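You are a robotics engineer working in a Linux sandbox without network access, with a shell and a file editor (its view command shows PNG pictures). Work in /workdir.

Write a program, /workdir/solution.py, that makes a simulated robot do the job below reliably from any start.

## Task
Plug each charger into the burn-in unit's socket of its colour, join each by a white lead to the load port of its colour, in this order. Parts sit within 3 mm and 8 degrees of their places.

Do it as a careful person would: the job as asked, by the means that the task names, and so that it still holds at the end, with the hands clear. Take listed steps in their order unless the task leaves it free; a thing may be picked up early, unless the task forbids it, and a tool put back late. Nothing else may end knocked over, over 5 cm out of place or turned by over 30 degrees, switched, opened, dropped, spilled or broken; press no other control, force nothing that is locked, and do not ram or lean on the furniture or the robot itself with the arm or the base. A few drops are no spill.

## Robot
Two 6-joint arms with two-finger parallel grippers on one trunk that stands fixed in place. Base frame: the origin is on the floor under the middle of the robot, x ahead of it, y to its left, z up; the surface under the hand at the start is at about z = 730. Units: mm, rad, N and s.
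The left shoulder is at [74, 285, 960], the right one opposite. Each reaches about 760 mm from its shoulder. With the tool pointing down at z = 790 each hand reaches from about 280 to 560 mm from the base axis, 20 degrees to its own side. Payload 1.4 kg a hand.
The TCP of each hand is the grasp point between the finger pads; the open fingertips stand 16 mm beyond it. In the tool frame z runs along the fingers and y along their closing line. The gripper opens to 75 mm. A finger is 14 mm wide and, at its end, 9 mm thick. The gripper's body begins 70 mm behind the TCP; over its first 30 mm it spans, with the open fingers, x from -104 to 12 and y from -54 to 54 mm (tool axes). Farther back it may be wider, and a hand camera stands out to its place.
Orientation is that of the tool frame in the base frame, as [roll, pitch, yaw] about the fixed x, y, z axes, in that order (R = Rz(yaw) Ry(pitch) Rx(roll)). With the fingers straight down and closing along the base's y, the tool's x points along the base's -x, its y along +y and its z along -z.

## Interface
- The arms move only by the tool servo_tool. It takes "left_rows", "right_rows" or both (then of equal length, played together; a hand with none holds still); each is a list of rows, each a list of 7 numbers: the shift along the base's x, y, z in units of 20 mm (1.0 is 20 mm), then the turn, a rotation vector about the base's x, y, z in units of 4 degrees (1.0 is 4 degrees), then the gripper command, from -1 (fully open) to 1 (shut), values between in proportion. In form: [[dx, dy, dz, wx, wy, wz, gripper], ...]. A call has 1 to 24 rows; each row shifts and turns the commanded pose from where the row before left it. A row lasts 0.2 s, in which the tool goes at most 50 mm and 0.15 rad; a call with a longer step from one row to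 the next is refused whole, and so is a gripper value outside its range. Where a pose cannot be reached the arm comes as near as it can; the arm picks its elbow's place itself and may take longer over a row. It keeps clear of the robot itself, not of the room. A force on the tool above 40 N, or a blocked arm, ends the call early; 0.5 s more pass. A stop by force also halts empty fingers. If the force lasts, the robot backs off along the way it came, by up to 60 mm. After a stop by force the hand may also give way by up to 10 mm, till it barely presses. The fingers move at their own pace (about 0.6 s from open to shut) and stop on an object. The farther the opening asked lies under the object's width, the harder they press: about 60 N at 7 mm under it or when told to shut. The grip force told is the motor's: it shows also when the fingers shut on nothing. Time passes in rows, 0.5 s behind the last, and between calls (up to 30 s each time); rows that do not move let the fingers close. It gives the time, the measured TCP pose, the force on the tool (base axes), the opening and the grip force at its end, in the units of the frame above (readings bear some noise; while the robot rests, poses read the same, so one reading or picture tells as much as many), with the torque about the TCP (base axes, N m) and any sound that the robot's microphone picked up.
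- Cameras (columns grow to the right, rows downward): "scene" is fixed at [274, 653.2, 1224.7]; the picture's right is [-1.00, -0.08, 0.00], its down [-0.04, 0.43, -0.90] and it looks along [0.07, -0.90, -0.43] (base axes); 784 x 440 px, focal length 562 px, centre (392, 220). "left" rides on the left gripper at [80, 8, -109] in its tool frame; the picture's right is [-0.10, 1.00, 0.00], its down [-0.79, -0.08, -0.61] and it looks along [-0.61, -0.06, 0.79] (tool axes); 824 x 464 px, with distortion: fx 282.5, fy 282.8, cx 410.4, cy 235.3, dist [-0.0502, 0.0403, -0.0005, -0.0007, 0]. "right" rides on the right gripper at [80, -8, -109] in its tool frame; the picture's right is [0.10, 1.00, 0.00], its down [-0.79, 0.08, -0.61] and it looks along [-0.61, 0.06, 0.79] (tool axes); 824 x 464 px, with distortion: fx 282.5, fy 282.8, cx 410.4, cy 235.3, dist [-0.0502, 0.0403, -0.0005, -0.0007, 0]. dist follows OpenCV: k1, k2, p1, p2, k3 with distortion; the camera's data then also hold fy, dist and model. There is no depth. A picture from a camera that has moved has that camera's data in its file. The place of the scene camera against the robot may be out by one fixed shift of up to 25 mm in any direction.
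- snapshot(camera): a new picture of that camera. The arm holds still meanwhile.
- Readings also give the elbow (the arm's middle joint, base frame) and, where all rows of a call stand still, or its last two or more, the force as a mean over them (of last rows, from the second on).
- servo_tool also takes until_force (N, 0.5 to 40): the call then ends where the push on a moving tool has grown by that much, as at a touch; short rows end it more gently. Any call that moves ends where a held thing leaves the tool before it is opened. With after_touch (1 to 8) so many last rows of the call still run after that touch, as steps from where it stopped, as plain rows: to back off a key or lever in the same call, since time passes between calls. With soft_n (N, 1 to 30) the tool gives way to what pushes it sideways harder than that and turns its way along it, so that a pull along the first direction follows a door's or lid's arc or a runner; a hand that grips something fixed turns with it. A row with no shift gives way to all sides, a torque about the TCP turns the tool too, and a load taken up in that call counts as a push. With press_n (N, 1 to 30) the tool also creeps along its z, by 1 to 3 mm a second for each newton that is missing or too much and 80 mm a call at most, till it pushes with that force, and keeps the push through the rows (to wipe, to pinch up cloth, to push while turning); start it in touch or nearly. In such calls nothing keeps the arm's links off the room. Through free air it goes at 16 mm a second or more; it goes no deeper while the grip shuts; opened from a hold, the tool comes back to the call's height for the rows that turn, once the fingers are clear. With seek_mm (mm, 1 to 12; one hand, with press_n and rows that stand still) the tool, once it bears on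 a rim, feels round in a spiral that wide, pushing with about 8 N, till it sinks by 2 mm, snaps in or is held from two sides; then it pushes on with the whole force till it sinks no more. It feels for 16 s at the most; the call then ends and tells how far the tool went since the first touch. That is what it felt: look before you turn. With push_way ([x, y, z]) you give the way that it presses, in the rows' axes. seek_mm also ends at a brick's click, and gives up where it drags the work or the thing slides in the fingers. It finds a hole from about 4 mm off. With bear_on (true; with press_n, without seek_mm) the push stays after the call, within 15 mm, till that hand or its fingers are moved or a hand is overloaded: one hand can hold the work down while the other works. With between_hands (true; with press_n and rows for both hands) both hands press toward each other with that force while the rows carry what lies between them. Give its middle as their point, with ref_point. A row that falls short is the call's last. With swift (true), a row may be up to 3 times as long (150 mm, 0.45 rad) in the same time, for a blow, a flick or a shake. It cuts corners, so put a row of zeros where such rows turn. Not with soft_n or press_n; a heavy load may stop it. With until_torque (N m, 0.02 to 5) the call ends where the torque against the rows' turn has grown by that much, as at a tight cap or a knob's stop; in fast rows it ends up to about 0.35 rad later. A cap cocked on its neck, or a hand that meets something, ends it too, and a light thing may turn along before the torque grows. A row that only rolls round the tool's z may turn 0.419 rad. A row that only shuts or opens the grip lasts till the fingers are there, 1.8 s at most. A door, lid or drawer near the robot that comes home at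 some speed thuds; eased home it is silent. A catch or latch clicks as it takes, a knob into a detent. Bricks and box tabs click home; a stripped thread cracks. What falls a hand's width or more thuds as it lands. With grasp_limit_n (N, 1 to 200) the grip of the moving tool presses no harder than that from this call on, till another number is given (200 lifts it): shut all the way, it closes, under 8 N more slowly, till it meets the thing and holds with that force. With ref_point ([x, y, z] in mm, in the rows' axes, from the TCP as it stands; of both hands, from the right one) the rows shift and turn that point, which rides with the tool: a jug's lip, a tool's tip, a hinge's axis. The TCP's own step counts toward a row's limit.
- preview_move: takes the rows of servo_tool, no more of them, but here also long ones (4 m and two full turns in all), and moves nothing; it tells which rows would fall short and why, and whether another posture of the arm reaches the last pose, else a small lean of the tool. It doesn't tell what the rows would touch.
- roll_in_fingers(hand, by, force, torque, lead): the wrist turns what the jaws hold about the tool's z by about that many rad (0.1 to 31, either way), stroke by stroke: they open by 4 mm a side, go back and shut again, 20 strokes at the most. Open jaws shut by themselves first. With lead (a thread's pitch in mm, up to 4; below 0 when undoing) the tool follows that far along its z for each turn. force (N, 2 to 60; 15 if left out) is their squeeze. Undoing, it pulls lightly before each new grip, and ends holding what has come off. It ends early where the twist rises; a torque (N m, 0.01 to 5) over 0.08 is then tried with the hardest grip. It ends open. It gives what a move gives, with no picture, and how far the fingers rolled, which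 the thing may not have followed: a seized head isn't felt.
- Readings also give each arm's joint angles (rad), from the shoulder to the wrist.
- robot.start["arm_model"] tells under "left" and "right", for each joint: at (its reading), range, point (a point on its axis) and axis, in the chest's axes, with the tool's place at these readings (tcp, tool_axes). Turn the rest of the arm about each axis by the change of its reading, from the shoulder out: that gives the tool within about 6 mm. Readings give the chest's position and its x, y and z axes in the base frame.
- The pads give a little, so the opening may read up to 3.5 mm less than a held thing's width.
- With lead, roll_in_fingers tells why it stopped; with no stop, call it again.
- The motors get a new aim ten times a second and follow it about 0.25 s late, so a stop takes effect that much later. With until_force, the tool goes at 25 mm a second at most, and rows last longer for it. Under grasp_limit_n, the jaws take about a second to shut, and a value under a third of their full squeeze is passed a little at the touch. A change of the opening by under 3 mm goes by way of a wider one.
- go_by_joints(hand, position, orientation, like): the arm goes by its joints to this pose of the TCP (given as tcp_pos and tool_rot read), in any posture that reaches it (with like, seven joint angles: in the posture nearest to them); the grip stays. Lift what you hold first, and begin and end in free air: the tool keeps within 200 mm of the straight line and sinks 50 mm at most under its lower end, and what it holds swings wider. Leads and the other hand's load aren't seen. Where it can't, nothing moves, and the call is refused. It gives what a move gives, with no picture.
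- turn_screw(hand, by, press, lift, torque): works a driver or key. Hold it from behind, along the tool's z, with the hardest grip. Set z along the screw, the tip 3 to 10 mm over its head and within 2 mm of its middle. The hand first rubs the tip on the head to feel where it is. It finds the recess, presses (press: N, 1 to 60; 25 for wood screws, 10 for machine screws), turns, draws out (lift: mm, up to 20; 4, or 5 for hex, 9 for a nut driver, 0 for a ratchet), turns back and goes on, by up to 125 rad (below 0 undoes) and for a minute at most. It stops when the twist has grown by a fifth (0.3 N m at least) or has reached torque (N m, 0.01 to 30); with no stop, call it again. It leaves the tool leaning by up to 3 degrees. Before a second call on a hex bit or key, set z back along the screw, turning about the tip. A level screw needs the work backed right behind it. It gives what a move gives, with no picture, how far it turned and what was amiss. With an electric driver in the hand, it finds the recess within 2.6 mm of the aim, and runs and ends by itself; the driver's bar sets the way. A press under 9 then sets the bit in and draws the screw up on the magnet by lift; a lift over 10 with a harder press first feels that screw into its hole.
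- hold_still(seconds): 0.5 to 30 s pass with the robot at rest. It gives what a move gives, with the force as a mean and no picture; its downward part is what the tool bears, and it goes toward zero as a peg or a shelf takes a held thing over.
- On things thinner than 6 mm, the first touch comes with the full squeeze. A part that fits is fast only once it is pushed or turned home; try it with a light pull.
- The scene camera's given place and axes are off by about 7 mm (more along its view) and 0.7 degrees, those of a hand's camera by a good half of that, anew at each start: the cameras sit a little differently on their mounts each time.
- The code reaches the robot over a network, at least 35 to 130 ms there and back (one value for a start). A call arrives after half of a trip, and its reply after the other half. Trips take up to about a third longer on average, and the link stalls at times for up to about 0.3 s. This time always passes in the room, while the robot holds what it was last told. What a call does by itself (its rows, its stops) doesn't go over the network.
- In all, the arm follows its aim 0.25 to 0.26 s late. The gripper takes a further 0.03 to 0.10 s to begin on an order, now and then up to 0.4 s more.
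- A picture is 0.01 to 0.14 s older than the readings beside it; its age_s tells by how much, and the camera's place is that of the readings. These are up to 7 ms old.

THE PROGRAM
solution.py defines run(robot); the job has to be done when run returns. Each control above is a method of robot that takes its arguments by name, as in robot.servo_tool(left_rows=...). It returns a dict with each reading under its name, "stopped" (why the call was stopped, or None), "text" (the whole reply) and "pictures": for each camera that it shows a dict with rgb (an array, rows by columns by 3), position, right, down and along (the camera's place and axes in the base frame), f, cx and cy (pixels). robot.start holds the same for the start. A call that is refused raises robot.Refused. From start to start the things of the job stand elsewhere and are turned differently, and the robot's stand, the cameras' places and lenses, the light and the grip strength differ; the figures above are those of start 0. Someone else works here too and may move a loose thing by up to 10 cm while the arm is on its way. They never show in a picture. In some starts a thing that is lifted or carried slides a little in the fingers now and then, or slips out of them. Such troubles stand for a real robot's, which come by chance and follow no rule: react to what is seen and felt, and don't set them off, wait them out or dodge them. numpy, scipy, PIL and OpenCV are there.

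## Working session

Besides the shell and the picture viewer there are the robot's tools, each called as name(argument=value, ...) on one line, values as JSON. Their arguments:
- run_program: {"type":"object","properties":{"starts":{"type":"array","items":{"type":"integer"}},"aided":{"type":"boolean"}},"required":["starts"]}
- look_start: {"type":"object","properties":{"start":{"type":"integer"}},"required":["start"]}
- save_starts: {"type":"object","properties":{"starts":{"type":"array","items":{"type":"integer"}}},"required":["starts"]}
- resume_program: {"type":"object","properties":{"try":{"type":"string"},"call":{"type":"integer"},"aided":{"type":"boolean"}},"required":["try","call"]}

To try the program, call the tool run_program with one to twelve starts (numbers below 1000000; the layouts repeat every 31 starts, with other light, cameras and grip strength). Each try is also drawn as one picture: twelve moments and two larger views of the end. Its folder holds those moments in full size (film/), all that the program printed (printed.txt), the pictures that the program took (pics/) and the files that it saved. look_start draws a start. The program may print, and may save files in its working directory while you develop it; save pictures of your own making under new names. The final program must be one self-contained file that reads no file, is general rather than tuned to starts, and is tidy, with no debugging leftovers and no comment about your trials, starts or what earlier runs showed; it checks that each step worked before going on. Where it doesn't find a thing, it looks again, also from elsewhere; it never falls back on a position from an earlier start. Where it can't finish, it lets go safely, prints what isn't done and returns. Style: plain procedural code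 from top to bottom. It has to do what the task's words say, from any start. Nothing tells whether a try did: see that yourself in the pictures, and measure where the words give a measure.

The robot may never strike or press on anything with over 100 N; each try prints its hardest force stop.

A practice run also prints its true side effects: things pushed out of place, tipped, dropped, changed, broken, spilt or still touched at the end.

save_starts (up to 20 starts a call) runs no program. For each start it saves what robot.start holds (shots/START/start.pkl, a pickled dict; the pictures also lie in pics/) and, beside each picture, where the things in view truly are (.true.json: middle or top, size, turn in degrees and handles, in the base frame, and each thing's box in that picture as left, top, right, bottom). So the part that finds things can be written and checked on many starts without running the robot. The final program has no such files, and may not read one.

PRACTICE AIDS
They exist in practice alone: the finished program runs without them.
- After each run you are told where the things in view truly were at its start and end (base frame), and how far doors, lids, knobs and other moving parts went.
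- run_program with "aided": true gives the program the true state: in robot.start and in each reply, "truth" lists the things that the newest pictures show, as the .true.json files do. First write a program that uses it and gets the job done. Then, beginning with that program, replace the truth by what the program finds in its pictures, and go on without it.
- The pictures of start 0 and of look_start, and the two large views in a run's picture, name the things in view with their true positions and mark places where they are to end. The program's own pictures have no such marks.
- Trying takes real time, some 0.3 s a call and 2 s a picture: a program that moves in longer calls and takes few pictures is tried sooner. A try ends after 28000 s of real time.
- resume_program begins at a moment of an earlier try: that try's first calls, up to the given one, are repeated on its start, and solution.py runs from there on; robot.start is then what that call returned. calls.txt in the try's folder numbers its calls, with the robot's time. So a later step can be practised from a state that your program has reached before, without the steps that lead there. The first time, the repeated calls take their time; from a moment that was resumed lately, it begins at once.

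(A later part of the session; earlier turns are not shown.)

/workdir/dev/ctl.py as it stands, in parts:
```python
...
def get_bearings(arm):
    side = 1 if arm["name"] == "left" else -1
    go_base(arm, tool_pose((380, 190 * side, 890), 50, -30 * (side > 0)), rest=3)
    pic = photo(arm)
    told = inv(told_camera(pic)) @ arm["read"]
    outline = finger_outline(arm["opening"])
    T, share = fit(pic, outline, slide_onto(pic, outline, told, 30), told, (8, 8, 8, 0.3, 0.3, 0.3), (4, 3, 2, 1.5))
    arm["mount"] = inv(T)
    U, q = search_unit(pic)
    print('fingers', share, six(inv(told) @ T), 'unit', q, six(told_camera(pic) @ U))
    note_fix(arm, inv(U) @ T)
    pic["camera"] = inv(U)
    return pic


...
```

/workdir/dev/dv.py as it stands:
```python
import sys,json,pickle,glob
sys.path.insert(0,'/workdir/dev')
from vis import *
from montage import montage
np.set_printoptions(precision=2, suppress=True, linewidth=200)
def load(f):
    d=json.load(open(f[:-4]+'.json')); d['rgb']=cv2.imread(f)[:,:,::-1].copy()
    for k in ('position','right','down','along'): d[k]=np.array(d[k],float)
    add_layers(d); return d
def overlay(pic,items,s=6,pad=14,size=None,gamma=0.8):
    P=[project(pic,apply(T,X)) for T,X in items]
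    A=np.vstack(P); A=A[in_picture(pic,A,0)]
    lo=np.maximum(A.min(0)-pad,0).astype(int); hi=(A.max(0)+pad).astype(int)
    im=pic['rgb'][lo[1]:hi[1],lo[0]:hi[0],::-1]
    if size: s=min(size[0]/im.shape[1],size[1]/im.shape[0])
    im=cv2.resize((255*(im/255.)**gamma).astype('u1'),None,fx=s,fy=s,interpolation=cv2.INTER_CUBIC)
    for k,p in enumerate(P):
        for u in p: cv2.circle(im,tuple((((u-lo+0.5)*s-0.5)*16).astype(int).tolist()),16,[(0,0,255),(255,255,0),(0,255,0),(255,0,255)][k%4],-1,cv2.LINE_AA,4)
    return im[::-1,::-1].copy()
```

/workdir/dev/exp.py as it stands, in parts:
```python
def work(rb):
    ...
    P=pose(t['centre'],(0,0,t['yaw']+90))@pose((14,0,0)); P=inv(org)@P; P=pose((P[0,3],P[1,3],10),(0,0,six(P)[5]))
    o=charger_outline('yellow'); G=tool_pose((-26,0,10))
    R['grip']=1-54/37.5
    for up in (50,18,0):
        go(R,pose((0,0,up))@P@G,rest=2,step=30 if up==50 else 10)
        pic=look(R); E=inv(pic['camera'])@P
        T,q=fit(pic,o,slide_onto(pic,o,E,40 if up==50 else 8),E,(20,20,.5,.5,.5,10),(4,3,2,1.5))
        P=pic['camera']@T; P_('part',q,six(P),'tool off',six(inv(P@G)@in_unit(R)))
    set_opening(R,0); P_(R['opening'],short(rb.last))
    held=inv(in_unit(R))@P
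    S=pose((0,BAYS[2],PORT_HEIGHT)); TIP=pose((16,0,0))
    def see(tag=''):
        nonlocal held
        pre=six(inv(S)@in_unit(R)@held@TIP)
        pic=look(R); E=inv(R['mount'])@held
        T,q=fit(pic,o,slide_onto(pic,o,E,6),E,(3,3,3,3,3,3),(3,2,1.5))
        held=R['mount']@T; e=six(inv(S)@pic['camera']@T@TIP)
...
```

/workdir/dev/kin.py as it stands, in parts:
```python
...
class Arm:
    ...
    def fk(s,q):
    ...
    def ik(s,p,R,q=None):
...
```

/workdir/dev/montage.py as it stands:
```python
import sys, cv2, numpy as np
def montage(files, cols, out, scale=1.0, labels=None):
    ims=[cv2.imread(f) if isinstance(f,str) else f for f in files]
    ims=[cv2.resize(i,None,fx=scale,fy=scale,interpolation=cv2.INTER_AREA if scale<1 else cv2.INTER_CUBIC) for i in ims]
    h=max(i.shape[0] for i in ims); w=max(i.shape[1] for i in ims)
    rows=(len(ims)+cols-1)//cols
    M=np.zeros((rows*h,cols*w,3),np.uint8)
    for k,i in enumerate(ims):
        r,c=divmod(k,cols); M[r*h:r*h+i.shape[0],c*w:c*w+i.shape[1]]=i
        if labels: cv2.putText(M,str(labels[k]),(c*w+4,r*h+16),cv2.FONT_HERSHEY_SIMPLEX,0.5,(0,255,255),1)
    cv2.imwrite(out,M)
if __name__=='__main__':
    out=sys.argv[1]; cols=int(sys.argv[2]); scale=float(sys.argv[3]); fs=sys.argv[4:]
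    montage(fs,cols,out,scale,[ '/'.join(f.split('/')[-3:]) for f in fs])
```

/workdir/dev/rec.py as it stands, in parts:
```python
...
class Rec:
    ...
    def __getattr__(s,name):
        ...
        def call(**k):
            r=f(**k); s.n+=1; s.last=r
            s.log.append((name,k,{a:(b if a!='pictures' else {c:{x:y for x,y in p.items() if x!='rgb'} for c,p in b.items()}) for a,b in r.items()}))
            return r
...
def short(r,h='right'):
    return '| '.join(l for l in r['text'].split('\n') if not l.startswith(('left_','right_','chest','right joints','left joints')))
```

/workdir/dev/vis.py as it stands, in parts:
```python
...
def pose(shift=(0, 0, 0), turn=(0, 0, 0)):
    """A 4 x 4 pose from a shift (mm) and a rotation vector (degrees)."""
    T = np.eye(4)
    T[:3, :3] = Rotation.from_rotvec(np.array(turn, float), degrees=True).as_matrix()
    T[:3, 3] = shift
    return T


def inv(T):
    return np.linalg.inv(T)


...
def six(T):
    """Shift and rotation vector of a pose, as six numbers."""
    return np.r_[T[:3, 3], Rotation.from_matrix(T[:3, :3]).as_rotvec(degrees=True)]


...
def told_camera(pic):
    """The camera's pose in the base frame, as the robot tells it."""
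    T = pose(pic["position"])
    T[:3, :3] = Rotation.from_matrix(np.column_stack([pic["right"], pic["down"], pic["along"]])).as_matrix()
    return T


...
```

run_program(starts=[1,6,0], aided=true)

```text
start 1: the program crashed; ended at 14 s after 11 calls; force stops 0; side effects: yellow charger is still touched; picture: runs/009_start1/film.png
truly, at the start (base frame, mm): yellow charger middle [433.0, -155.0, 740.0], turned -87.0 degrees; blue charger middle [458.0, -397.0, 740.0], turned -89.0 degrees; orange charger middle [464.0, 29.0, 740.0], turned -109.0 degrees; purple charger middle [455.0, -90.0, 740.0], turned -78.0 degrees; pink charger middle [459.0, -292.0, 740.0], turned -114.0 degrees; white lead middle [278.0, 44.0, 733.0]; wide usb plug middle [342.0, 96.0, 735.0], turned -66.0 degrees; narrow usb plug middle [358.0, 57.0, 735.0], turned -66.0 degrees; white lead middle [290.0, -66.0, 733.0]; wide usb plug middle [372.0, -74.0, 735.0], turned -111.0 degrees; narrow usb plug middle [355.0, -113.0, 735.0], turned -111.0 degrees; white lead middle [238.0, -194.0, 733.0]; wide usb plug middle [315.0, -165.0, 735.0], turned -85.0 degrees; narrow usb plug middle [317.0, -207.0, 735.0], turned -85.0 degrees; white lead middle [276.0, -251.0, 733.0]; wide usb plug middle [358.0, -248.0, 735.0], turned -103.0 degrees
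truly, at the end (base frame, mm): yellow charger middle [434.0, -154.0, 741.0], turned -87.0 degrees; blue charger middle [458.0, -397.0, 740.0], turned -89.0 degrees; orange charger middle [464.0, 29.0, 740.0], turned -109.0 degrees; purple charger middle [455.0, -90.0, 740.0], turned -78.0 degrees; pink charger middle [459.0, -292.0, 740.0], turned -114.0 degrees; white lead middle [278.0, 44.0, 733.0]; wide usb plug middle [342.0, 96.0, 735.0], turned -66.0 degrees; narrow usb plug middle [358.0, 57.0, 735.0], turned -66.0 degrees; white lead middle [290.0, -66.0, 733.0]; wide usb plug middle [372.0, -74.0, 735.0], turned -111.0 degrees; narrow usb plug middle [355.0, -113.0, 735.0], turned -111.0 degrees; white lead middle [238.0, -194.0, 733.0]; wide usb plug middle [315.0, -165.0, 735.0], turned -85.0 degrees; narrow usb plug middle [317.0, -207.0, 735.0], turned -85.0 degrees; white lead middle [276.0, -251.0, 733.0]; wide usb plug middle [358.0, -248.0, 735.0], turned -103.0 degrees
fingers 0.6060606060606061 [-0.75  2.15 -4.51 -0.01  0.04  0.04] unit 1.0 [ 513.1  -156.35  722.78    2.01    2.24   -0.61]
Traceback (most recent call last):
  File "solution.py", line 454, in run
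    try: work(rb)
         ~~~~^^^^
  File "solution.py", line 489, in work
    see()
    ~~~^^
  File "solution.py", line 487, in see
    P_(tag,'q %.2f %.2f'%(q,pic['note'][0]),'held',six(G@held),'pre',pre[:3],'TIP',e,truth(rb,'yellow'),'F',R['force'],rb.last['time_s'])
                                                                                                                       ~~~~~~~^^^^^^^^^^
KeyError: 'time_s'

start 6: the program crashed; ended at 16 s after 11 calls; force stops 0; side effects: yellow charger is still touched; picture: runs/009_start6/film.png
truly, at the start (base frame, mm): yellow charger middle [502.0, -122.0, 740.0], turned -74.0 degrees; blue charger middle [500.0, -338.0, 740.0], turned -110.0 degrees; orange charger middle [489.0, 42.0, 740.0], turned -68.0 degrees; purple charger middle [500.0, -46.0, 740.0], turned -71.0 degrees; pink charger middle [517.0, -244.0, 740.0], turned -90.0 degrees; white lead middle [363.0, 111.0, 733.0]; wide usb plug middle [438.0, 144.0, 735.0], turned -82.0 degrees; narrow usb plug middle [443.0, 102.0, 735.0], turned -82.0 degrees; white lead middle [327.0, -19.0, 733.0]; wide usb plug middle [405.0, 8.0, 735.0], turned -86.0 degrees; narrow usb plug middle [407.0, -34.0, 735.0], turned -86.0 degrees; white lead middle [316.0, -128.0, 733.0]; wide usb plug middle [398.0, -123.0, 735.0], turned -102.0 degrees; narrow usb plug middle [388.0, -164.0, 735.0], turned -102.0 degrees; white lead middle [338.0, -255.0, 733.0]; wide usb plug middle [416.0, -229.0, 735.0], turned -87.0 degrees
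truly, at the end (base frame, mm): yellow charger middle [502.0, -122.0, 740.0], turned -74.0 degrees; blue charger middle [500.0, -338.0, 740.0], turned -110.0 degrees; orange charger middle [489.0, 42.0, 740.0], turned -68.0 degrees; purple charger middle [500.0, -46.0, 740.0], turned -71.0 degrees; pink charger middle [517.0, -244.0, 740.0], turned -90.0 degrees; white lead middle [363.0, 111.0, 733.0]; wide usb plug middle [438.0, 144.0, 735.0], turned -82.0 degrees; narrow usb plug middle [443.0, 102.0, 735.0], turned -82.0 degrees; white lead middle [327.0, -19.0, 733.0]; wide usb plug middle [405.0, 8.0, 735.0], turned -86.0 degrees; narrow usb plug middle [407.0, -34.0, 735.0], turned -86.0 degrees; white lead middle [316.0, -128.0, 733.0]; wide usb plug middle [398.0, -123.0, 735.0], turned -102.0 degrees; narrow usb plug middle [388.0, -164.0, 735.0], turned -102.0 degrees; white lead middle [338.0, -255.0, 733.0]; wide usb plug middle [416.0, -229.0, 735.0], turned -87.0 degrees
fingers 0.6456140350877193 [ 0.2   3.17  0.93 -0.03  0.04  0.09] unit 1.0 [ 568.99 -117.22  713.91   -1.46    1.74   -0.8 ]
Traceback (most recent call last):
  File "solution.py", line 454, in run
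    try: work(rb)
         ~~~~^^^^
  File "solution.py", line 489, in work
    see()
    ~~~^^
  File "solution.py", line 487, in see
    P_(tag,'q %.2f %.2f'%(q,pic['note'][0]),'held',six(G@held),'pre',pre[:3],'TIP',e,truth(rb,'yellow'),'F',R['force'],rb.last['time_s'])
                                                                                                                       ~~~~~~~^^^^^^^^^^
KeyError: 'time_s'

start 0: the program crashed; ended at 18 s after 11 calls; force stops 0; side effects: yellow charger is still touched; picture: runs/009_start0/film.png
truly, at the start (base frame, mm): yellow charger middle [513.0, -128.0, 740.0], turned -67.0 degrees; blue charger middle [503.0, -332.0, 740.0], turned -87.0 degrees; orange charger middle [493.0, 44.0, 740.0], turned -122.0 degrees; purple charger middle [507.0, -26.0, 740.0], turned -87.0 degrees; pink charger middle [516.0, -240.0, 740.0], turned -94.0 degrees; white lead middle [381.0, 133.0, 733.0]; wide usb plug middle [463.0, 146.0, 735.0], turned -96.0 degrees; narrow usb plug middle [457.0, 104.0, 735.0], turned -96.0 degrees; white lead middle [312.0, -32.0, 733.0]; wide usb plug middle [379.0, 16.0, 735.0], turned -69.0 degrees; narrow usb plug middle [393.0, -24.0, 735.0], turned -69.0 degrees; white lead middle [319.0, -143.0, 733.0]; wide usb plug middle [401.0, -134.0, 735.0], turned -99.0 degrees; narrow usb plug middle [393.0, -175.0, 735.0], turned -99.0 degrees; white lead middle [317.0, -255.0, 733.0]; wide usb plug middle [393.0, -220.0, 735.0], turned -81.0 degrees
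truly, at the end (base frame, mm): yellow charger middle [513.0, -128.0, 740.0], turned -67.0 degrees; blue charger middle [503.0, -332.0, 740.0], turned -87.0 degrees; orange charger middle [493.0, 44.0, 740.0], turned -122.0 degrees; purple charger middle [507.0, -26.0, 740.0], turned -87.0 degrees; pink charger middle [516.0, -240.0, 740.0], turned -94.0 degrees; white lead middle [381.0, 133.0, 733.0]; wide usb plug middle [463.0, 146.0, 735.0], turned -96.0 degrees; narrow usb plug middle [457.0, 104.0, 735.0], turned -96.0 degrees; white lead middle [312.0, -32.0, 733.0]; wide usb plug middle [379.0, 16.0, 735.0], turned -69.0 degrees; narrow usb plug middle [393.0, -24.0, 735.0], turned -69.0 degrees; white lead middle [319.0, -143.0, 733.0]; wide usb plug middle [401.0, -134.0, 735.0], turned -99.0 degrees; narrow usb plug middle [393.0, -175.0, 735.0], turned -99.0 degrees; white lead middle [317.0, -255.0, 733.0]; wide usb plug middle [393.0, -220.0, 735.0], turned -81.0 degrees
fingers 0.5960912052117264 [ 0.69 -0.34 -8.35  0.12  0.06 -0.12] unit 0.9984301412872841 [ 568.65 -105.62  752.66    2.91   -1.42   -1.83]
Traceback (most recent call last):
  File "solution.py", line 454, in run
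    try: work(rb)
         ~~~~^^^^
  File "solution.py", line 489, in work
    see()
    ~~~^^
  File "solution.py", line 487, in see
    P_(tag,'q %.2f %.2f'%(q,pic['note'][0]),'held',six(G@held),'pre',pre[:3],'TIP',e,truth(rb,'yellow'),'F',R['force'],rb.last['time_s'])
                                                                                                                       ~~~~~~~^^^^^^^^^^
KeyError: 'time_s'
```

```bash
cd /workdir; python3 - <<'E'
s=open('dev/rec.py').read()
s=s.replace("s.n+=1; s.last=r","s.n+=1; s.last=r; s.t=r.get('time_s',s.t); s.moved=r if name!='snapshot' else s.moved").replace("s.n=0","s.n=0; s.t=0; s.moved=None")
open('dev/rec.py','w').write(s)
s=open('dev/exp.py').read()
s=s.replace("rb.last['time_s']","rb.t").replace("short(rb.last)","short(rb.moved)")
open('dev/exp.py','w').write(s)
s=open('dev/ctl.py').read()
s=s.replace("""    print('fingers', share, six(inv(told) @ T), 'unit', q, six(told_camera(pic) @ U))
""","")
open('dev/ctl.py','w').write(s)
E
cat dev/vis.py dev/ctl.py dev/rec.py dev/exp.py > solution.py; python3 -m pyflakes solution.py 2>&1 | head
```

```text
python3.13: No module named pyflakes
```

run_program(starts=[1,6,0], aided=true)

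```text
start 1: the program ran to its end; ended at 48 s after 31 calls; force stops 0; side effects: none; picture: runs/010_start1/film.png
truly, at the start (base frame, mm): yellow charger middle [433.0, -155.0, 740.0], turned -87.0 degrees; blue charger middle [458.0, -397.0, 740.0], turned -89.0 degrees; orange charger middle [464.0, 29.0, 740.0], turned -109.0 degrees; purple charger middle [455.0, -90.0, 740.0], turned -78.0 degrees; pink charger middle [459.0, -292.0, 740.0], turned -114.0 degrees; white lead middle [278.0, 44.0, 733.0]; wide usb plug middle [342.0, 96.0, 735.0], turned -66.0 degrees; narrow usb plug middle [358.0, 57.0, 735.0], turned -66.0 degrees; white lead middle [290.0, -66.0, 733.0]; wide usb plug middle [372.0, -74.0, 735.0], turned -111.0 degrees; narrow usb plug middle [355.0, -113.0, 735.0], turned -111.0 degrees; white lead middle [238.0, -194.0, 733.0]; wide usb plug middle [315.0, -165.0, 735.0], turned -85.0 degrees; narrow usb plug middle [317.0, -207.0, 735.0], turned -85.0 degrees; white lead middle [276.0, -251.0, 733.0]; wide usb plug middle [358.0, -248.0, 735.0], turned -103.0 degrees
truly, at the end (base frame, mm): yellow charger middle [491.0, -162.0, 748.0], turned -90.0 degrees; blue charger middle [458.0, -397.0, 740.0], turned -89.0 degrees; orange charger middle [464.0, 29.0, 740.0], turned -109.0 degrees; purple charger middle [455.0, -90.0, 740.0], turned -78.0 degrees; pink charger middle [459.0, -292.0, 740.0], turned -114.0 degrees; white lead middle [278.0, 44.0, 733.0]; wide usb plug middle [342.0, 96.0, 735.0], turned -66.0 degrees; narrow usb plug middle [358.0, 57.0, 735.0], turned -66.0 degrees; white lead middle [290.0, -66.0, 733.0]; wide usb plug middle [372.0, -74.0, 735.0], turned -111.0 degrees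; narrow usb plug middle [355.0, -113.0, 735.0], turned -111.0 degrees; white lead middle [238.0, -194.0, 733.0]; wide usb plug middle [315.0, -165.0, 735.0], turned -85.0 degrees; narrow usb plug middle [317.0, -207.0, 735.0], turned -85.0 degrees; white lead middle [276.0, -251.0, 733.0]; wide usb plug middle [358.0, -248.0, 735.0], turned -103.0 degrees
STATE s1 call 17
STATE s2 call 31

start 6: the program ran to its end; ended at 71 s after 65 calls; force stops 0; side effects: none; picture: runs/010_start6/film.png
truly, at the start (base frame, mm): yellow charger middle [502.0, -122.0, 740.0], turned -74.0 degrees; blue charger middle [500.0, -338.0, 740.0], turned -110.0 degrees; orange charger middle [489.0, 42.0, 740.0], turned -68.0 degrees; purple charger middle [500.0, -46.0, 740.0], turned -71.0 degrees; pink charger middle [517.0, -244.0, 740.0], turned -90.0 degrees; white lead middle [363.0, 111.0, 733.0]; wide usb plug middle [438.0, 144.0, 735.0], turned -82.0 degrees; narrow usb plug middle [443.0, 102.0, 735.0], turned -82.0 degrees; white lead middle [327.0, -19.0, 733.0]; wide usb plug middle [405.0, 8.0, 735.0], turned -86.0 degrees; narrow usb plug middle [407.0, -34.0, 735.0], turned -86.0 degrees; white lead middle [316.0, -128.0, 733.0]; wide usb plug middle [398.0, -123.0, 735.0], turned -102.0 degrees; narrow usb plug middle [388.0, -164.0, 735.0], turned -102.0 degrees; white lead middle [338.0, -255.0, 733.0]; wide usb plug middle [416.0, -229.0, 735.0], turned -87.0 degrees
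truly, at the end (base frame, mm): yellow charger middle [550.0, -112.0, 757.0], turned -90.0 degrees; blue charger middle [500.0, -338.0, 740.0], turned -110.0 degrees; orange charger middle [489.0, 42.0, 740.0], turned -68.0 degrees; purple charger middle [500.0, -46.0, 740.0], turned -71.0 degrees; pink charger middle [517.0, -244.0, 740.0], turned -90.0 degrees; white lead middle [363.0, 111.0, 733.0]; wide usb plug middle [438.0, 144.0, 735.0], turned -82.0 degrees; narrow usb plug middle [443.0, 102.0, 735.0], turned -82.0 degrees; white lead middle [327.0, -19.0, 733.0]; wide usb plug middle [405.0, 8.0, 735.0], turned -86.0 degrees; narrow usb plug middle [407.0, -34.0, 735.0], turned -86.0 degrees; white lead middle [316.0, -128.0, 733.0]; wide usb plug middle [398.0, -123.0, 735.0], turned -102.0 degrees; narrow usb plug middle [388.0, -164.0, 735.0], turned -102.0 degrees; white lead middle [338.0, -255.0, 733.0]; wide usb plug middle [416.0, -229.0, 735.0], turned -87.0 degrees
STATE s1 call 17
STATE s2 call 65

start 0: the program ran to its end; ended at 72 s after 65 calls; force stops 0; side effects: none; picture: runs/010_start0/film.png
truly, at the start (base frame, mm): yellow charger middle [513.0, -128.0, 740.0], turned -67.0 degrees; blue charger middle [503.0, -332.0, 740.0], turned -87.0 degrees; orange charger middle [493.0, 44.0, 740.0], turned -122.0 degrees; purple charger middle [507.0, -26.0, 740.0], turned -87.0 degrees; pink charger middle [516.0, -240.0, 740.0], turned -94.0 degrees; white lead middle [381.0, 133.0, 733.0]; wide usb plug middle [463.0, 146.0, 735.0], turned -96.0 degrees; narrow usb plug middle [457.0, 104.0, 735.0], turned -96.0 degrees; white lead middle [312.0, -32.0, 733.0]; wide usb plug middle [379.0, 16.0, 735.0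], turned -69.0 degrees; narrow usb plug middle [393.0, -24.0, 735.0], turned -69.0 degrees; white lead middle [319.0, -143.0, 733.0]; wide usb plug middle [401.0, -134.0, 735.0], turned -99.0 degrees; narrow usb plug middle [393.0, -175.0, 735.0], turned -99.0 degrees; white lead middle [317.0, -255.0, 733.0]; wide usb plug middle [393.0, -220.0, 735.0], turned -81.0 degrees
truly, at the end (base frame, mm): yellow charger middle [548.0, -112.0, 756.0], turned -90.0 degrees; blue charger middle [503.0, -332.0, 740.0], turned -87.0 degrees; orange charger middle [493.0, 44.0, 740.0], turned -122.0 degrees; purple charger middle [507.0, -26.0, 740.0], turned -87.0 degrees; pink charger middle [516.0, -240.0, 740.0], turned -94.0 degrees; white lead middle [381.0, 133.0, 733.0]; wide usb plug middle [463.0, 146.0, 735.0], turned -96.0 degrees; narrow usb plug middle [457.0, 104.0, 735.0], turned -96.0 degrees; white lead middle [312.0, -32.0, 733.0]; wide usb plug middle [379.0, 16.0, 735.0], turned -69.0 degrees; narrow usb plug middle [393.0, -24.0, 735.0], turned -69.0 degrees; white lead middle [319.0, -143.0, 733.0]; wide usb plug middle [401.0, -134.0, 735.0], turned -99.0 degrees; narrow usb plug middle [393.0, -175.0, 735.0], turned -99.0 degrees; white lead middle [317.0, -255.0, 733.0]; wide usb plug middle [393.0, -220.0, 735.0], turned -81.0 degrees
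STATE s1 call 17
STATE s2 call 65
```

```bash
cd /workdir; for s in 1 6 0; do echo == $s; tail -n +8 runs/010_start$s/out.txt | grep -v '^      time_s: [0-9.]*$' | cut -c1-230; done
```

```text
== 1
 q 0.82 0.82 held [ 2.69 -0.36 -0.99  0.03  0.16 -0.64] pre [-3.67  1.56  0.5 ] TIP [-3.69  1.7   0.8  -0.   -0.35 -0.42] [([487.0, -160.0, 757.0], -90.0, 91)] F [-2.  -0.5  0.2] 20.3
touch q 0.82 0.82 held [ 2.7  -0.34 -0.98 -0.08  0.14 -0.6 ] pre [ 0.38 -0.55  1.28] TIP [-0.08 -0.29  0.73 -0.14 -0.04 -0.42] [([491.0, -162.0, 757.0], -90.0, 90)] F [-2.4 -0.5 -0.5] 22.6
spiral q 0.84 0.83 held [ 2.85 -0.32 -1.02 -0.01  0.08 -0.6 ] pre [0.81 1.01 1.02] TIP [ 1.16 -0.36  0.3   0.26 -0.08 -0.21] [([492.0, -162.0, 757.0], -90.0, 90)] F [ 0.6  0.4 -1.9] 28.3
spiral q 0.83 0.82 held [ 2.67 -0.31 -0.99 -0.01  0.2  -0.55] pre [0.38 0.11 0.39] TIP [ 0.24  0.11  0.58 -0.01 -0.02 -0.1 ] [([491.0, -162.0, 757.0], -90.0, 90)] F [-1.6  0.  -2.1] 33.9
spiral q 0.82 0.83 held [ 2.78 -0.38 -1.05 -0.11  0.2  -0.65] pre [ 0.63 -0.96  1.1 ] TIP [ 0.31 -0.33  0.57 -0.09  0.18 -0.23] [([491.0, -162.0, 757.0], -90.0, 90)] F [-0.1 -0.3 -3.4] 39.5
spiral q 0.83 0.83 held [ 2.65 -0.34 -1.01  0.01  0.26 -0.6 ] pre [ 0.19 -0.57  0.28] TIP [ 0.19 -0.03  0.55  0.41 -0.2  -0.14] [([491.0, -162.0, 757.0], -90.0, 90)] F [ 0.5  1.3 -1.9] 45.0
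open q 0.25 0.79 held [ 0.65 -0.77 -2.69 -0.53 -1.11 -1.13] pre [3.   1.7  2.19] TIP [ 1.22  0.53  0.95  0.14 -2.12 -0.69] [([491.0, -162.0, 748.0], -90.0, 106)] F [ 1.9  0.7 -0.4] 46.4
[([491.0, -162.0, 748.0], -90.0, 106)]
== 6
 q 0.82 0.83 held [ 1.41 -0.27 -3.9   0.48  2.9  -0.41] pre [-3.85  2.25  1.62] TIP [-4.88  4.26  1.71  0.04 -0.44  0.75] [([537.0, -108.0, 758.0], -89.0, 91)] F [-1.9 -1.3  0.7] 21.8
touch q 0.84 0.82 held [ 1.44 -0.29 -3.89  0.54  2.86 -0.43] pre [-0.87  0.39  2.99] TIP [-1.39  1.12  2.51 -0.04  0.11  0.31] [([540.0, -111.0, 759.0], -90.0, 90)] F [-3.5 -0.9 -0.2] 24.1
spiral q 0.87 0.84 held [ 1.43 -0.27 -3.84  0.51  2.81 -0.4 ] pre [0.02 0.35 0.44] TIP [-0.01 -0.59  0.61  0.08 -0.07  0.12] [([541.0, -112.0, 757.0], -90.0, 90)] F [-3.3 -0.4 -0.7] 29.8
spiral q 0.87 0.83 held [ 1.38 -0.24 -3.84  0.48  2.87 -0.36] pre [1.74 0.97 0.68] TIP [ 2.11 -0.18  0.46 -0.   -0.12  0.06] [([544.0, -112.0, 757.0], -90.0, 91)] F [-2.2 -0.9 -1.5] 35.5
push 4 q 0.86 0.84 held [ 1.36 -0.26 -3.85  0.58  2.9  -0.39] pre [ 2.88 -1.99  1.17] TIP [ 2.1  -0.21  0.45 -0.02  0.14  0.02] [([544.0, -112.0, 757.0], -90.0, 90)] F [-0.3  0.8 -1.7] 37.3
push 6 q 0.87 0.85 held [ 1.44 -0.25 -3.89  0.48  2.89 -0.4 ] pre [ 3.98 -0.36  0.85] TIP [ 2.98 -0.22  0.4   0.02 -0.2  -0.01] [([544.0, -112.0, 757.0], -90.0, 91)] F [-3.3 -0.1 -2.4] 38.9
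push 8 q 0.87 0.83 held [ 1.51 -0.25 -3.93  0.46  2.91 -0.39] pre [ 3.42 -0.56  0.88] TIP [ 3.09 -0.25  0.43  0.22  0.21  0.06] [([544.0, -112.0, 757.0], -90.0, 90)] F [-6.9 -0.8 -6.9] 40.6
push 10 q 0.87 0.83 held [ 1.39 -0.22 -3.92  0.38  3.02 -0.37] pre [ 3.51 -0.39  1.01] TIP [ 3.04 -0.21  0.42  0.22  0.42  0.09] [([544.0, -112.0, 757.0], -90.0, 90)] F [-3.1  1.2 -5.6] 42.3
push 12 q 0.86 0.83 held [ 1.42 -0.24 -3.95  0.51  3.03 -0.38] pre [ 4.07 -0.15  1.35] TIP [ 3.43 -0.24  0.39  0.53  0.4   0.09] [([545.0, -112.0, 757.0], -90.0, 90)] F [-4.6  1.7 -6.7] 44.0
push 14 q 0.86 0.82 held [ 1.36 -0.22 -3.99  0.47  3.19 -0.35] pre [ 4.05 -0.34  1.18] TIP [ 3.5  -0.2   0.42  0.54  0.64  0.12] [([545.0, -112.0, 757.0], -90.0, 90)] F [-3.3  2.7 -8.1] 45.8
push 16 q 0.87 0.82 held [ 1.33 -0.2  -4.41  0.56  3.99 -0.31] pre [ 4.46 -0.25  1.09] TIP [ 4.08 -0.17  0.33  0.69  1.34  0.14] [([545.0, -112.0, 758.0], -90.0, 89)] F [-5.3  3.2 -8.5] 47.5
push 18 q 0.86 0.83 held [ 1.51 -0.2  -5.38  0.31  5.72 -0.39] pre [7.14 0.11 1.71] TIP [ 6.9  -0.23  0.22  0.55  1.91  0.22] [([548.0, -112.0, 758.0], -90.0, 89)] F [-5.8  0.8 -9.9] 49.1
push 18 q 0.86 0.83 held [ 1.53 -0.21 -5.56  0.23  6.02 -0.41] pre [ 8.48 -0.21  0.85] TIP [ 8.45 -0.2   0.2   0.78  1.07  0.12] [([550.0, -112.0, 757.0], -90.0, 89)] F [-3.5  2.7 -9. ] 50.9
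push 20 q 0.86 0.83 held [ 1.4  -0.24 -5.65  0.34  6.32 -0.44] pre [ 9.45 -0.53  0.91] TIP [ 8.6  -0.25  0.21  1.    1.02  0.12] [([550.0, -112.0, 757.0], -90.0, 89)] F [ -4.4   3.7 -10.4] 52.5
push 22 q 0.85 0.83 held [ 1.43 -0.11 -5.9   0.34  6.79 -0.26] pre [9.25 0.02 0.89] TIP [ 8.93 -0.08  0.22  0.88  1.39  0.49] [([550.0, -112.0, 758.0], -90.0, 89)] F [ -7.6   2.5 -11.1] 54.2
push 24 q 0.85 0.83 held [ 1.3  -0.26 -6.35  0.25  7.75 -0.45] pre [ 9.93 -0.37  1.33] TIP [ 9.24 -0.3   0.23  0.9   1.87  0.34] [([551.0, -112.0, 758.0], -90.0, 88)] F [ -6.7   3.7 -12.3] 56.0
push 26 q 0.87 0.83 held [ 0.64 -0.23 -7.12  0.41  9.81 -0.39] pre [10.57 -0.72  2.05] TIP [ 9.14 -0.25  0.11  1.12  3.3   0.75] [([551.0, -112.0, 758.0], -89.0, 87)] F [ -7.2   4.8 -11.9] 57.7
push 28 q 0.88 0.83 held [ 0.66 -0.09 -8.21  0.1  11.79 -0.22] pre [10.05 -0.08  1.93] TIP [ 9.67 -0.04  0.03  0.68  3.4   1.33] [([551.0, -113.0, 758.0], -89.0, 87)] F [-10.5   2.9 -11.5] 59.4
relax q 0.88 0.49 held [ 0.8  -0.11 -8.5   0.05 12.21 -0.21] pre [ 2.71  1.79 -6.26] TIP [ 5.92 -2.08  1.52 -0.22 -1.42 -0.07] [([551.0, -112.0, 757.0], -89.0, 90)] F [-0.3  0.9  0. ] 61.3
pull -2 q 0.86 0.52 held [ 0.86 -0.11 -8.55 -0.06 12.24 -0.24] pre [ 4.41 -0.13  0.32] TIP [ 6.27 -1.96  1.49 -0.62 -1.05 -0.21] [([551.0, -112.0, 758.0], -90.0, 89)] F [ 1.6  0.2 -1.4] 62.8
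pull -4 q 0.85 0.66 held [ 0.83 -0.01 -8.53 -0.14 12.21 -0.1 ] pre [ 5.05 -0.97  0.78] TIP [ 9.14 -0.55  0.55 -0.66  0.61  0.53] [([551.0, -112.0, 758.0], -90.0, 88)] F [ 2.8 -0.4  0.9] 64.3
pull -6 q 0.83 0.84 held [ 0.87 -0.12 -8.52 -0.   12.19 -0.22] pre [ 8.44 -0.25  0.27] TIP [ 9.81 -0.05  0.14 -0.5  -0.38  0.21] [([551.0, -112.0, 757.0], -90.0, 90)] F [6.8 0.6 0.6] 65.9
relax q 0.85 0.83 held [ 0.79 -0.13 -8.47  0.02 12.19 -0.25] pre [11.25 -0.71  2.19] TIP [ 9.15 -0.05  0.32  0.02 -1.19  0.12] [([550.0, -112.0, 757.0], -90.0, 91)] F [ 7.5  1.1 -4.7] 67.4
open q 0.87 0.80 held [ 6.22  0.64 -6.22  0.84 11.13 -0.48] pre [ 3.58 -1.38 -3.07] TIP [ 8.19 -0.05  0.32  0.27 -0.92  0.17] [([550.0, -112.0, 757.0], -90.0, 91)] F [ 1.8  1.5 -1.5] 68.8
[([550.0, -112.0, 757.0], -90.0, 91)]
== 0
 q 0.83 0.80 held [ 1.22 -0.43 -0.78 -0.7   0.07 -0.63] pre [-5.05  0.64  0.72] TIP [-5.38  2.44  0.92 -0.24 -0.35  0.56] [([536.0, -110.0, 758.0], -89.0, 90)] F [-3.1 -1.   0. ] 22.9
touch q 0.84 0.81 held [ 1.23 -0.45 -0.78 -0.78  0.06 -0.68] pre [-0.14  0.06  1.62] TIP [-1.32  1.9   1.37  0.04  0.09  0.34] [([540.0, -110.0, 758.0], -90.0, 90)] F [-5.3 -1.3  0.2] 25.2
spiral q 0.84 0.82 held [ 1.13 -0.4  -0.79 -0.7   0.16 -0.59] pre [0.62 1.36 1.04] TIP [ 1.18 -0.03  0.36  0.06 -0.08  0.1 ] [([543.0, -112.0, 757.0], -90.0, 90)] F [-1.6  0.2 -0.9] 31.1
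spiral q 0.85 0.82 held [ 1.23 -0.38 -0.87 -0.62  0.2  -0.59] pre [1.5  0.07 0.6 ] TIP [ 1.73 -0.23  0.34  0.05 -0.17  0.06] [([543.0, -112.0, 757.0], -90.0, 90)] F [-0.3  0.6 -2.3] 36.8
push 4 q 0.83 0.83 held [ 1.37 -0.38 -0.93 -0.65  0.17 -0.57] pre [ 2.79 -1.18  0.56] TIP [ 1.9  -0.22  0.31 -0.12  0.21  0.08] [([543.0, -112.0, 757.0], -90.0, 90)] F [-3.7 -2.3 -4. ] 38.6
push 6 q 0.85 0.82 held [ 1.3  -0.38 -0.93 -0.59  0.24 -0.57] pre [ 2.54 -0.52  0.74] TIP [ 2.09 -0.23  0.3  -0.06  0.25  0.06] [([543.0, -112.0, 757.0], -90.0, 90)] F [-1.9 -0.7 -2.9] 40.3
push 8 q 0.84 0.82 held [ 1.22 -0.36 -0.9  -0.58  0.26 -0.56] pre [ 4.06 -1.18  1.27] TIP [ 2.92 -0.21  0.36  0.1  -0.08  0.03] [([544.0, -112.0, 757.0], -90.0, 90)] F [-5.6  0.  -4.2] 42.1
push 10 q 0.85 0.81 held [ 1.11 -0.43 -0.89 -0.7   0.36 -0.59] pre [ 3.3  -0.27  0.67] TIP [ 2.88 -0.31  0.37  0.19  0.18  0.03] [([544.0, -112.0, 757.0], -90.0, 90)] F [-2.2  1.8 -5.1] 43.8
push 12 q 0.82 0.82 held [ 1.23 -0.36 -0.92 -0.69  0.33 -0.5 ] pre [ 3.61 -0.21  0.71] TIP [ 3.25 -0.21  0.37  0.21  0.24  0.11] [([545.0, -112.0, 757.0], -90.0, 90)] F [-8.1 -0.9 -7.7] 45.5
push 14 q 0.85 0.81 held [ 1.2  -0.34 -0.94 -0.69  0.39 -0.5 ] pre [ 4.27 -0.62  1.16] TIP [ 3.43 -0.23  0.39  0.23  0.33  0.11] [([545.0, -112.0, 757.0], -90.0, 90)] F [-7.8 -0.2 -8.9] 47.2
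push 16 q 0.83 0.82 held [ 1.16 -0.38 -0.96 -0.74  0.47 -0.52] pre [ 4.21 -0.66  1.11] TIP [ 3.65 -0.31  0.38  0.51  0.5   0.14] [([545.0, -112.0, 757.0], -90.0, 90)] F [-7.5  1.2 -8.6] 49.0
push 18 q 0.84 0.81 held [ 1.15 -0.36 -1.33 -0.88  1.21 -0.48] pre [ 4.55 -0.6   1.39] TIP [ 3.94 -0.38  0.36  0.51  1.51  0.2 ] [([545.0, -112.0, 758.0], -90.0, 89)] F [ -7.    1.3 -11.1] 50.7
push 20 q 0.82 0.83 held [ 1.31 -0.34 -1.44 -0.89  1.25 -0.4 ] pre [ 6.97 -0.09  1.74] TIP [ 6.88 -0.27  0.29  0.89  0.47  0.05] [([548.0, -112.0, 757.0], -90.0, 90)] F [-5.8  4.3 -9.8] 52.3
push 20 q 0.83 0.81 held [ 1.14 -0.34 -1.48 -0.81  1.51 -0.44] pre [ 7.16 -0.5   0.1 ] TIP [ 6.73 -0.29  0.34  1.04  0.88 -0.2 ] [([548.0, -112.0, 758.0], -90.0, 89)] F [-11.8   0.3 -14.1] 54.1
push 22 q 0.83 0.83 held [ 1.11 -0.34 -1.5  -0.84  1.6  -0.42] pre [ 7.15 -0.67  1.08] TIP [ 6.74 -0.27  0.32  1.03  0.96 -0.23] [([548.0, -112.0, 758.0], -90.0, 89)] F [ -8.9   3.4 -12.2] 55.8
push 24 q 0.81 0.81 held [ 1.16 -0.29 -1.56 -1.03  1.63 -0.36] pre [ 7.26 -0.09  0.92] TIP [ 6.84 -0.22  0.31  0.87  0.93 -0.2 ] [([548.0, -112.0, 758.0], -90.0, 89)] F [-10.8   2.2 -13.3] 57.5
push 26 q 0.81 0.82 held [ 1.11 -0.34 -1.57 -0.99  1.72 -0.41] pre [ 7.77 -0.66  0.9 ] TIP [ 6.86 -0.26  0.31  0.96  1.01 -0.32] [([548.0, -112.0, 758.0], -90.0, 89)] F [ -9.4   5.3 -15.1] 59.2
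push 28 q 0.83 0.81 held [ 0.99 -0.36 -1.57 -0.84  1.84 -0.41] pre [ 7.4  -0.5   1.25] TIP [ 6.8  -0.32  0.32  1.16  1.18 -0.35] [([548.0, -112.0, 758.0], -90.0, 89)] F [-11.6   3.2 -17. ] 61.0
relax q 0.81 0.82 held [ 0.95 -0.32 -1.62 -0.94  1.97 -0.33] pre [-0.34  2.56 -6.68] TIP [ 6.81 -0.25  0.23  0.39  0.76 -0.17] [([548.0, -112.0, 757.0], -90.0, 90)] F [ 0.9  1.3 -0.2] 62.9
pull -2 q 0.80 0.81 held [ 1.14 -0.32 -1.66 -1.01  1.85 -0.36] pre [ 4.96  2.   -1.09] TIP [ 7.05 -0.27  0.    0.43 -0.06 -0.22] [([548.0, -112.0, 757.0], -90.0, 90)] F [1.5 0.3 3.1] 64.4
pull -4 q 0.80 0.82 held [ 1.08 -0.3  -1.6  -0.85  1.81 -0.29] pre [ 5.79  1.29 -1.2 ] TIP [ 6.92 -0.22  0.09 -0.1  -0.27 -0.25] [([548.0, -112.0, 757.0], -90.0, 90)] F [3.3 0.2 0.6] 65.9
pull -6 q 0.78 0.81 held [ 1.06 -0.3  -1.57 -0.71  1.79 -0.27] pre [ 6.17  0.07 -0.6 ] TIP [ 6.88 -0.21  0.04 -0.21 -0.73 -0.31] [([548.0, -112.0, 756.0], -90.0, 91)] F [ 2.2 -0.3  7.7] 67.3
relax q 0.79 0.82 held [ 1.19 -0.34 -1.65 -0.84  1.78 -0.33] pre [ 9.08 -2.11  1.26] TIP [ 7.01 -0.27  0.   -0.41 -0.42 -0.34] [([548.0, -112.0, 757.0], -90.0, 91)] F [-2.6 -1.1  0.3] 68.9
open q 0.84 0.77 held [ 0.79 -2.4  -2.52 -1.19  1.51 -0.36] pre [7.38 2.23 1.1 ] TIP [ 7.25 -0.08 -0.03 -0.23 -0.62 -0.09] [([548.0, -112.0, 756.0], -90.0, 91)] F [-0.2  0.2  0.4] 70.3
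[([548.0, -112.0, 756.0], -90.0, 91)]
```

```bash
cd /workdir; cat > dev/t2.py <<'E'
import sys; sys.path.insert(0,'dev')
from dv import *
from kin import Arm
idx=[0,1,3,4,5,6]
def series(run,h='right'):
    st,log=pickle.load(open(run+'/log.pkl','rb'))
    A=Arm(st['arm_model'][h])
    def rd(r):
        T=pose(r[h+'_tcp_pos']); T[:3,:3]=Rotation.from_euler('xyz',r[h+'_tool_rot']).as_matrix(); return T
    aim=rd(st); out=[]
    for name,k,r in log:
        if name!='servo_tool' or h+'_rows' not in k: continue
        for row in k[h+'_rows']:
            row=np.array(row); p=aim[:3,3]+20*row[:3]; aim=pose(turn=4*row[3:6])@aim; aim[:3,3]=p
        read=rd(r)
        if r['stopped']: aim=read.copy()
        q=np.array(r[h+'_joint angles'])[idx]
        p,R,J,_=A.fk(q)
        qc,e=A.ik(p+aim[:3,3]-read[:3,3],aim[:3,:3]@read[:3,:3].T@R,q)
        F=np.array(r[h+'_contact_force']); M=np.array(r[h+'_ft_torque'])
        tau=-(J[:3].T@F/1000+J[3:].T@M)
        out.append((r['time_s'],np.degrees(qc-q),tau,F,M,np.degrees(q),J))
    return out
if __name__=='__main__':
  for run in sys.argv[1:]:
    for o in series(run)[8:]: print(o[0],o[1],o[2],o[3],o[4])
    print(o[5]);print(o[6])
E
python3 dev/t2.py runs/010_start0 runs/010_start6
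```

```text
25.2 [-0.11  0.18 -0.35 -1.26  0.42  0.18] [-0.4  -0.89 -1.92 -1.2   0.1   0.05] [-5.3 -1.3  0.2] [-0.01 -0.01 -0.02]
31.1 [-0.2  -0.08 -0.06 -1.22  0.43  0.19] [-0.4  -0.77 -0.85 -0.47  0.17 -0.01] [-1.6  0.2 -0.9] [0.   0.08 0.  ]
36.8 [-0.08 -0.24  0.15 -1.34  0.29  0.06] [-0.36 -1.24 -0.81 -0.32  0.18 -0.  ] [-0.3  0.6 -2.3] [-0.01  0.12  0.02]
38.6 [-0.07 -0.28 -0.06 -2.83  0.71  0.07] [ 0.36 -2.88 -2.91 -1.46 -0.02  0.11] [-3.7 -2.3 -4. ] [0.01 0.15 0.  ]
40.3 [-0.26 -0.32 -0.33 -4.03  1.08  0.18] [-0.06 -2.   -1.82 -0.93  0.15  0.05] [-1.9 -0.7 -2.9] [0.01 0.24 0.02]
42.1 [-0.23 -0.47 -0.41 -5.18  1.46  0.01] [-1.05 -3.17 -3.3  -1.7   0.44  0.  ] [-5.6  0.  -4.2] [-0.01  0.18 -0.02]
43.8 [-0.32 -0.36 -1.14 -6.04  2.29  0.13] [-1.29 -3.01 -2.27 -1.02  0.53 -0.02] [-2.2  1.8 -5.1] [-0.06  0.28  0.02]
45.5 [-0.55 -0.62 -0.99 -7.63  2.24 -0.11] [-1.18 -5.53 -5.48 -2.78  0.56  0.12] [-8.1 -0.9 -7.7] [-0.03  0.34  0.05]
47.2 [-0.5  -0.68 -1.11 -8.96  2.95  0.05] [-1.49 -6.07 -5.69 -2.81  0.67  0.15] [-7.8 -0.2 -8.9] [-0.07  0.38  0.09]
49.0 [ -0.48  -0.82  -1.07 -10.62   3.64   0.08] [-2.05 -5.88 -5.4  -2.7   0.85  0.06] [-7.5  1.2 -8.6] [-0.09  0.48  0.05]
50.7 [ -0.49  -0.89  -1.25 -11.92   4.19  -0.13] [-2.05 -7.05 -6.02 -2.86  0.93  0.07] [ -7.    1.3 -11.1] [-0.05  0.54  0.09]
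52.3 [ -0.49  -1.36  -0.86 -13.23   4.69  -0.31] [-3.1  -5.87 -4.68 -2.11  1.08 -0.12] [-5.8  4.3 -9.8] [-0.16  0.33 -0.06]
54.1 [ -0.58  -1.07  -1.61 -12.92   4.53  -0.5 ] [-2.26 -9.22 -8.5  -4.04  0.98 -0.1 ] [-11.8   0.3 -14.1] [ 0.05  0.35 -0.14]
55.8 [ -0.57  -1.17  -1.4  -14.84   4.96  -0.79] [-3.23 -7.62 -6.56 -3.04  1.19 -0.14] [ -8.9   3.4 -12.2] [-0.08  0.34 -0.1 ]
57.5 [ -0.7   -1.36  -1.49 -16.06   5.36  -0.84] [-2.94 -8.54 -7.67 -3.61  1.11 -0.17] [-10.8   2.2 -13.3] [-0.04  0.32 -0.18]
59.2 [ -0.79  -1.51  -1.58 -17.38   5.58  -0.75] [-4.19 -9.05 -7.38 -3.29  1.47 -0.21] [ -9.4   5.3 -15.1] [-0.15  0.34 -0.14]
61.0 [ -0.91  -1.53  -1.81 -18.69   5.78  -0.91] [ -3.53 -10.4   -8.91  -4.02   1.26  -0.18] [-11.6   3.2 -17. ] [-0.11  0.25 -0.21]
62.9 [-0.13 -0.46  0.3  -1.52  1.19 -0.42] [-0.46  0.13  0.42  0.27  0.17 -0.04] [ 0.9  1.3 -0.2] [0.   0.02 0.02]
64.4 [ 0.01  0.17 -0.12  1.45  0.14 -0.31] [ 0.15  1.87  1.56  0.7  -0.13 -0.01] [1.5 0.3 3.1] [-0.02 -0.09  0.  ]
65.9 [-0.01  0.06  0.41  2.45 -0.89 -0.29] [ 0.58  0.96  1.41  0.84 -0.23 -0.02] [3.3 0.2 0.6] [-0.01 -0.1  -0.02]
67.3 [ 0.07  0.43 -0.11  4.59 -1.74 -0.22] [ 0.64  4.34  3.21  1.35 -0.4  -0.06] [ 2.2 -0.3  7.7] [ 0.01 -0.23 -0.06]
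68.9 [ 0.03  0.02 -0.03  0.37 -0.77 -0.24] [ 0.06 -0.34 -0.91 -0.57 -0.07  0.02] [-2.6 -1.1  0.3] [-0.01 -0.05 -0.05]
70.3 [-0.03  0.06  0.13  0.37 -0.33 -0.25] [-0.14  0.21  0.12  0.05  0.04 -0.01] [-0.2  0.2  0.4] [ 0.01 -0.03  0.01]
72.2 [-0.17 -0.36 -0.1   0.69  0.23  0.25] [-0.13  0.06  0.65  0.48  0.06 -0.07] [ 2.   1.2 -0.7] [ 0.01 -0.02 -0.01]
[ 25.73  39.82  96.77  11.29 101.87  24.69]
[[-200.18 -143.23 -325.89 -202.66   64.5     0.94]
 [ 452.92  -69.   -156.99  -97.63 -153.78   44.  ]
 [   0.   -474.94 -305.9   -93.98   13.76    2.78]
 [   0.     -0.43   -0.43   -0.43   -0.76    0.56]
 [   0.      0.9     0.9     0.9    -0.37    0.04]
 [   1.      0.     -0.      0.     -0.53   -0.83]]
24.1 [-0.19  0.41 -0.4  -1.55  0.37  0.13] [-0.23 -0.79 -1.38 -0.85  0.06  0.04] [-3.5 -0.9 -0.2] [-0.01  0.01  0.  ]
29.8 [-0.08 -0.06 -0.14 -1.37  0.54  0.15] [-0.37 -0.98 -1.41 -0.81  0.14 -0.04] [-3.3 -0.4 -0.7] [ 0.01  0.04 -0.06]
35.5 [-0.13 -0.22  0.03 -1.07  0.33  0.05] [ 0.02 -1.28 -1.4  -0.75  0.05  0.03] [-2.2 -0.9 -1.5] [ 0.    0.1  -0.01]
37.3 [ 0.01 -0.08 -0.35 -2.71  0.71  0.2 ] [-0.44 -0.97 -0.62 -0.27  0.23 -0.01] [-0.3  0.8 -1.7] [-0.02  0.16  0.01]
38.9 [-0.17 -0.35 -0.47 -3.6   1.14  0.  ] [-0.55 -1.86 -1.92 -1.    0.26 -0.01] [-3.3 -0.1 -2.4] [ 0.    0.12 -0.02]
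40.6 [-0.26 -0.31 -0.71 -5.26  1.64  0.08] [-0.92 -4.91 -4.7  -2.33  0.45  0.1 ] [-6.9 -0.8 -6.9] [-0.09  0.26  0.02]
42.3 [-0.3  -0.39 -0.98 -6.46  2.18 -0.11] [-1.17 -3.47 -2.77 -1.26  0.56  0.01] [-3.1  1.2 -5.6] [-0.06  0.29  0.03]
44.0 [-0.35 -0.65 -0.71 -8.18  2.68 -0.  ] [-1.65 -4.26 -3.55 -1.65  0.73 -0.05] [-4.6  1.7 -6.7] [-0.06  0.32 -0.01]
45.8 [-0.39 -0.65 -1.14 -9.32  3.16 -0.13] [-1.95 -4.76 -3.5  -1.52  0.9  -0.02] [-3.3  2.7 -8.1] [-0.09  0.44  0.06]
47.5 [ -0.47  -0.91  -0.98 -10.9    3.55  -0.22] [-2.57 -5.27 -4.22 -1.93  1.14 -0.06] [-5.3  3.2 -8.5] [-0.05  0.46  0.06]
49.1 [ -0.42  -1.21  -0.82 -12.08   4.11  -0.18] [-1.52 -6.29 -5.22 -2.45  0.85  0.04] [-5.8  0.8 -9.9] [-0.03  0.51  0.06]
50.9 [ -0.36  -1.3   -0.59 -12.63   4.33  -0.39] [-1.98 -5.31 -3.92 -1.75  0.98 -0.06] [-3.5  2.7 -9. ] [-0.04  0.5   0.04]
52.5 [ -0.43  -1.14  -1.26 -13.53   4.66  -0.42] [-2.63 -6.13 -4.55 -2.03  1.2  -0.08] [ -4.4   3.7 -10.4] [-0.07  0.53  0.04]
54.2 [ -0.59  -1.3   -1.29 -14.99   4.92  -0.43] [-2.66 -7.08 -5.98 -2.82  1.22 -0.04] [ -7.6   2.5 -11.1] [-0.04  0.5   0.05]
56.0 [ -0.48  -1.43  -1.25 -16.54   5.83  -0.27] [-3.07 -7.49 -5.93 -2.72  1.38 -0.07] [ -6.7   3.7 -12.3] [-0.07  0.55  0.05]
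57.7 [ -0.53  -1.51  -1.33 -17.95   5.93  -0.28] [-3.68 -7.3  -5.85 -2.72  1.54 -0.12] [ -7.2   4.8 -11.9] [-0.09  0.54  0.04]
59.4 [ -0.49  -1.76  -1.17 -19.64   6.76  -0.37] [-3.37 -7.84 -7.19 -3.6   1.42 -0.04] [-10.5   2.9 -11.5] [-0.09  0.58  0.04]
61.3 [-0.12 -0.11 -0.41 -0.75  1.06  0.64] [-0.52  0.03  0.05  0.03  0.21 -0.03] [-0.3  0.9  0. ] [0.03 0.01 0.04]
62.8 [-0.07  0.32 -0.16  1.29 -0.63  0.29] [ 0.2  -0.4   0.14  0.17 -0.05  0.03] [ 1.6  0.2 -1.4] [-0.06 -0.01  0.01]
64.3 [-0.06  0.46 -0.25  3.05 -1.54  0.26] [ 0.72  0.96  1.22  0.67 -0.3   0.04] [ 2.8 -0.4  0.9] [-0.04 -0.09  0.  ]
65.9 [ 0.16  0.21 -0.1   5.55 -1.87  0.89] [ 1.    1.67  2.73  1.55 -0.34 -0.  ] [6.8 0.6 0.6] [-0.03 -0.15  0.01]
67.4 [ 0.1  -0.16 -0.38  2.08 -0.56  0.47] [ 0.86 -1.01  1.21  0.88 -0.02 -0.  ] [ 7.5  1.1 -4.7] [-0.03  0.12  0.04]
68.8 [-0.05 -0.12 -0.27  0.4  -0.61  0.37] [-0.35 -0.25  0.45  0.35  0.18 -0.08] [ 1.8  1.5 -1.5] [ 0.01 -0.02 -0.01]
70.8 [-0.03 -0.35 -0.02  0.81  0.27  0.32] [ 0.07 -0.14  0.56  0.43  0.05 -0.01] [ 2.3  0.7 -1.3] [ 0.02 -0.06  0.05]
[ 27.27  38.5  105.02  -0.17 108.4   20.  ]
[[-188.85 -150.33 -333.98 -190.56   54.2    -0.33]
 [ 449.68  -77.51 -172.19  -98.25 -154.92   43.94]
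 [   0.   -466.21 -301.87 -108.02   30.67   -1.5 ]
 [   0.     -0.46   -0.46   -0.46   -0.71    0.65]
 [   0.      0.89    0.89    0.89   -0.37   -0.02]
 [   1.      0.     -0.     -0.     -0.6    -0.76]]
```

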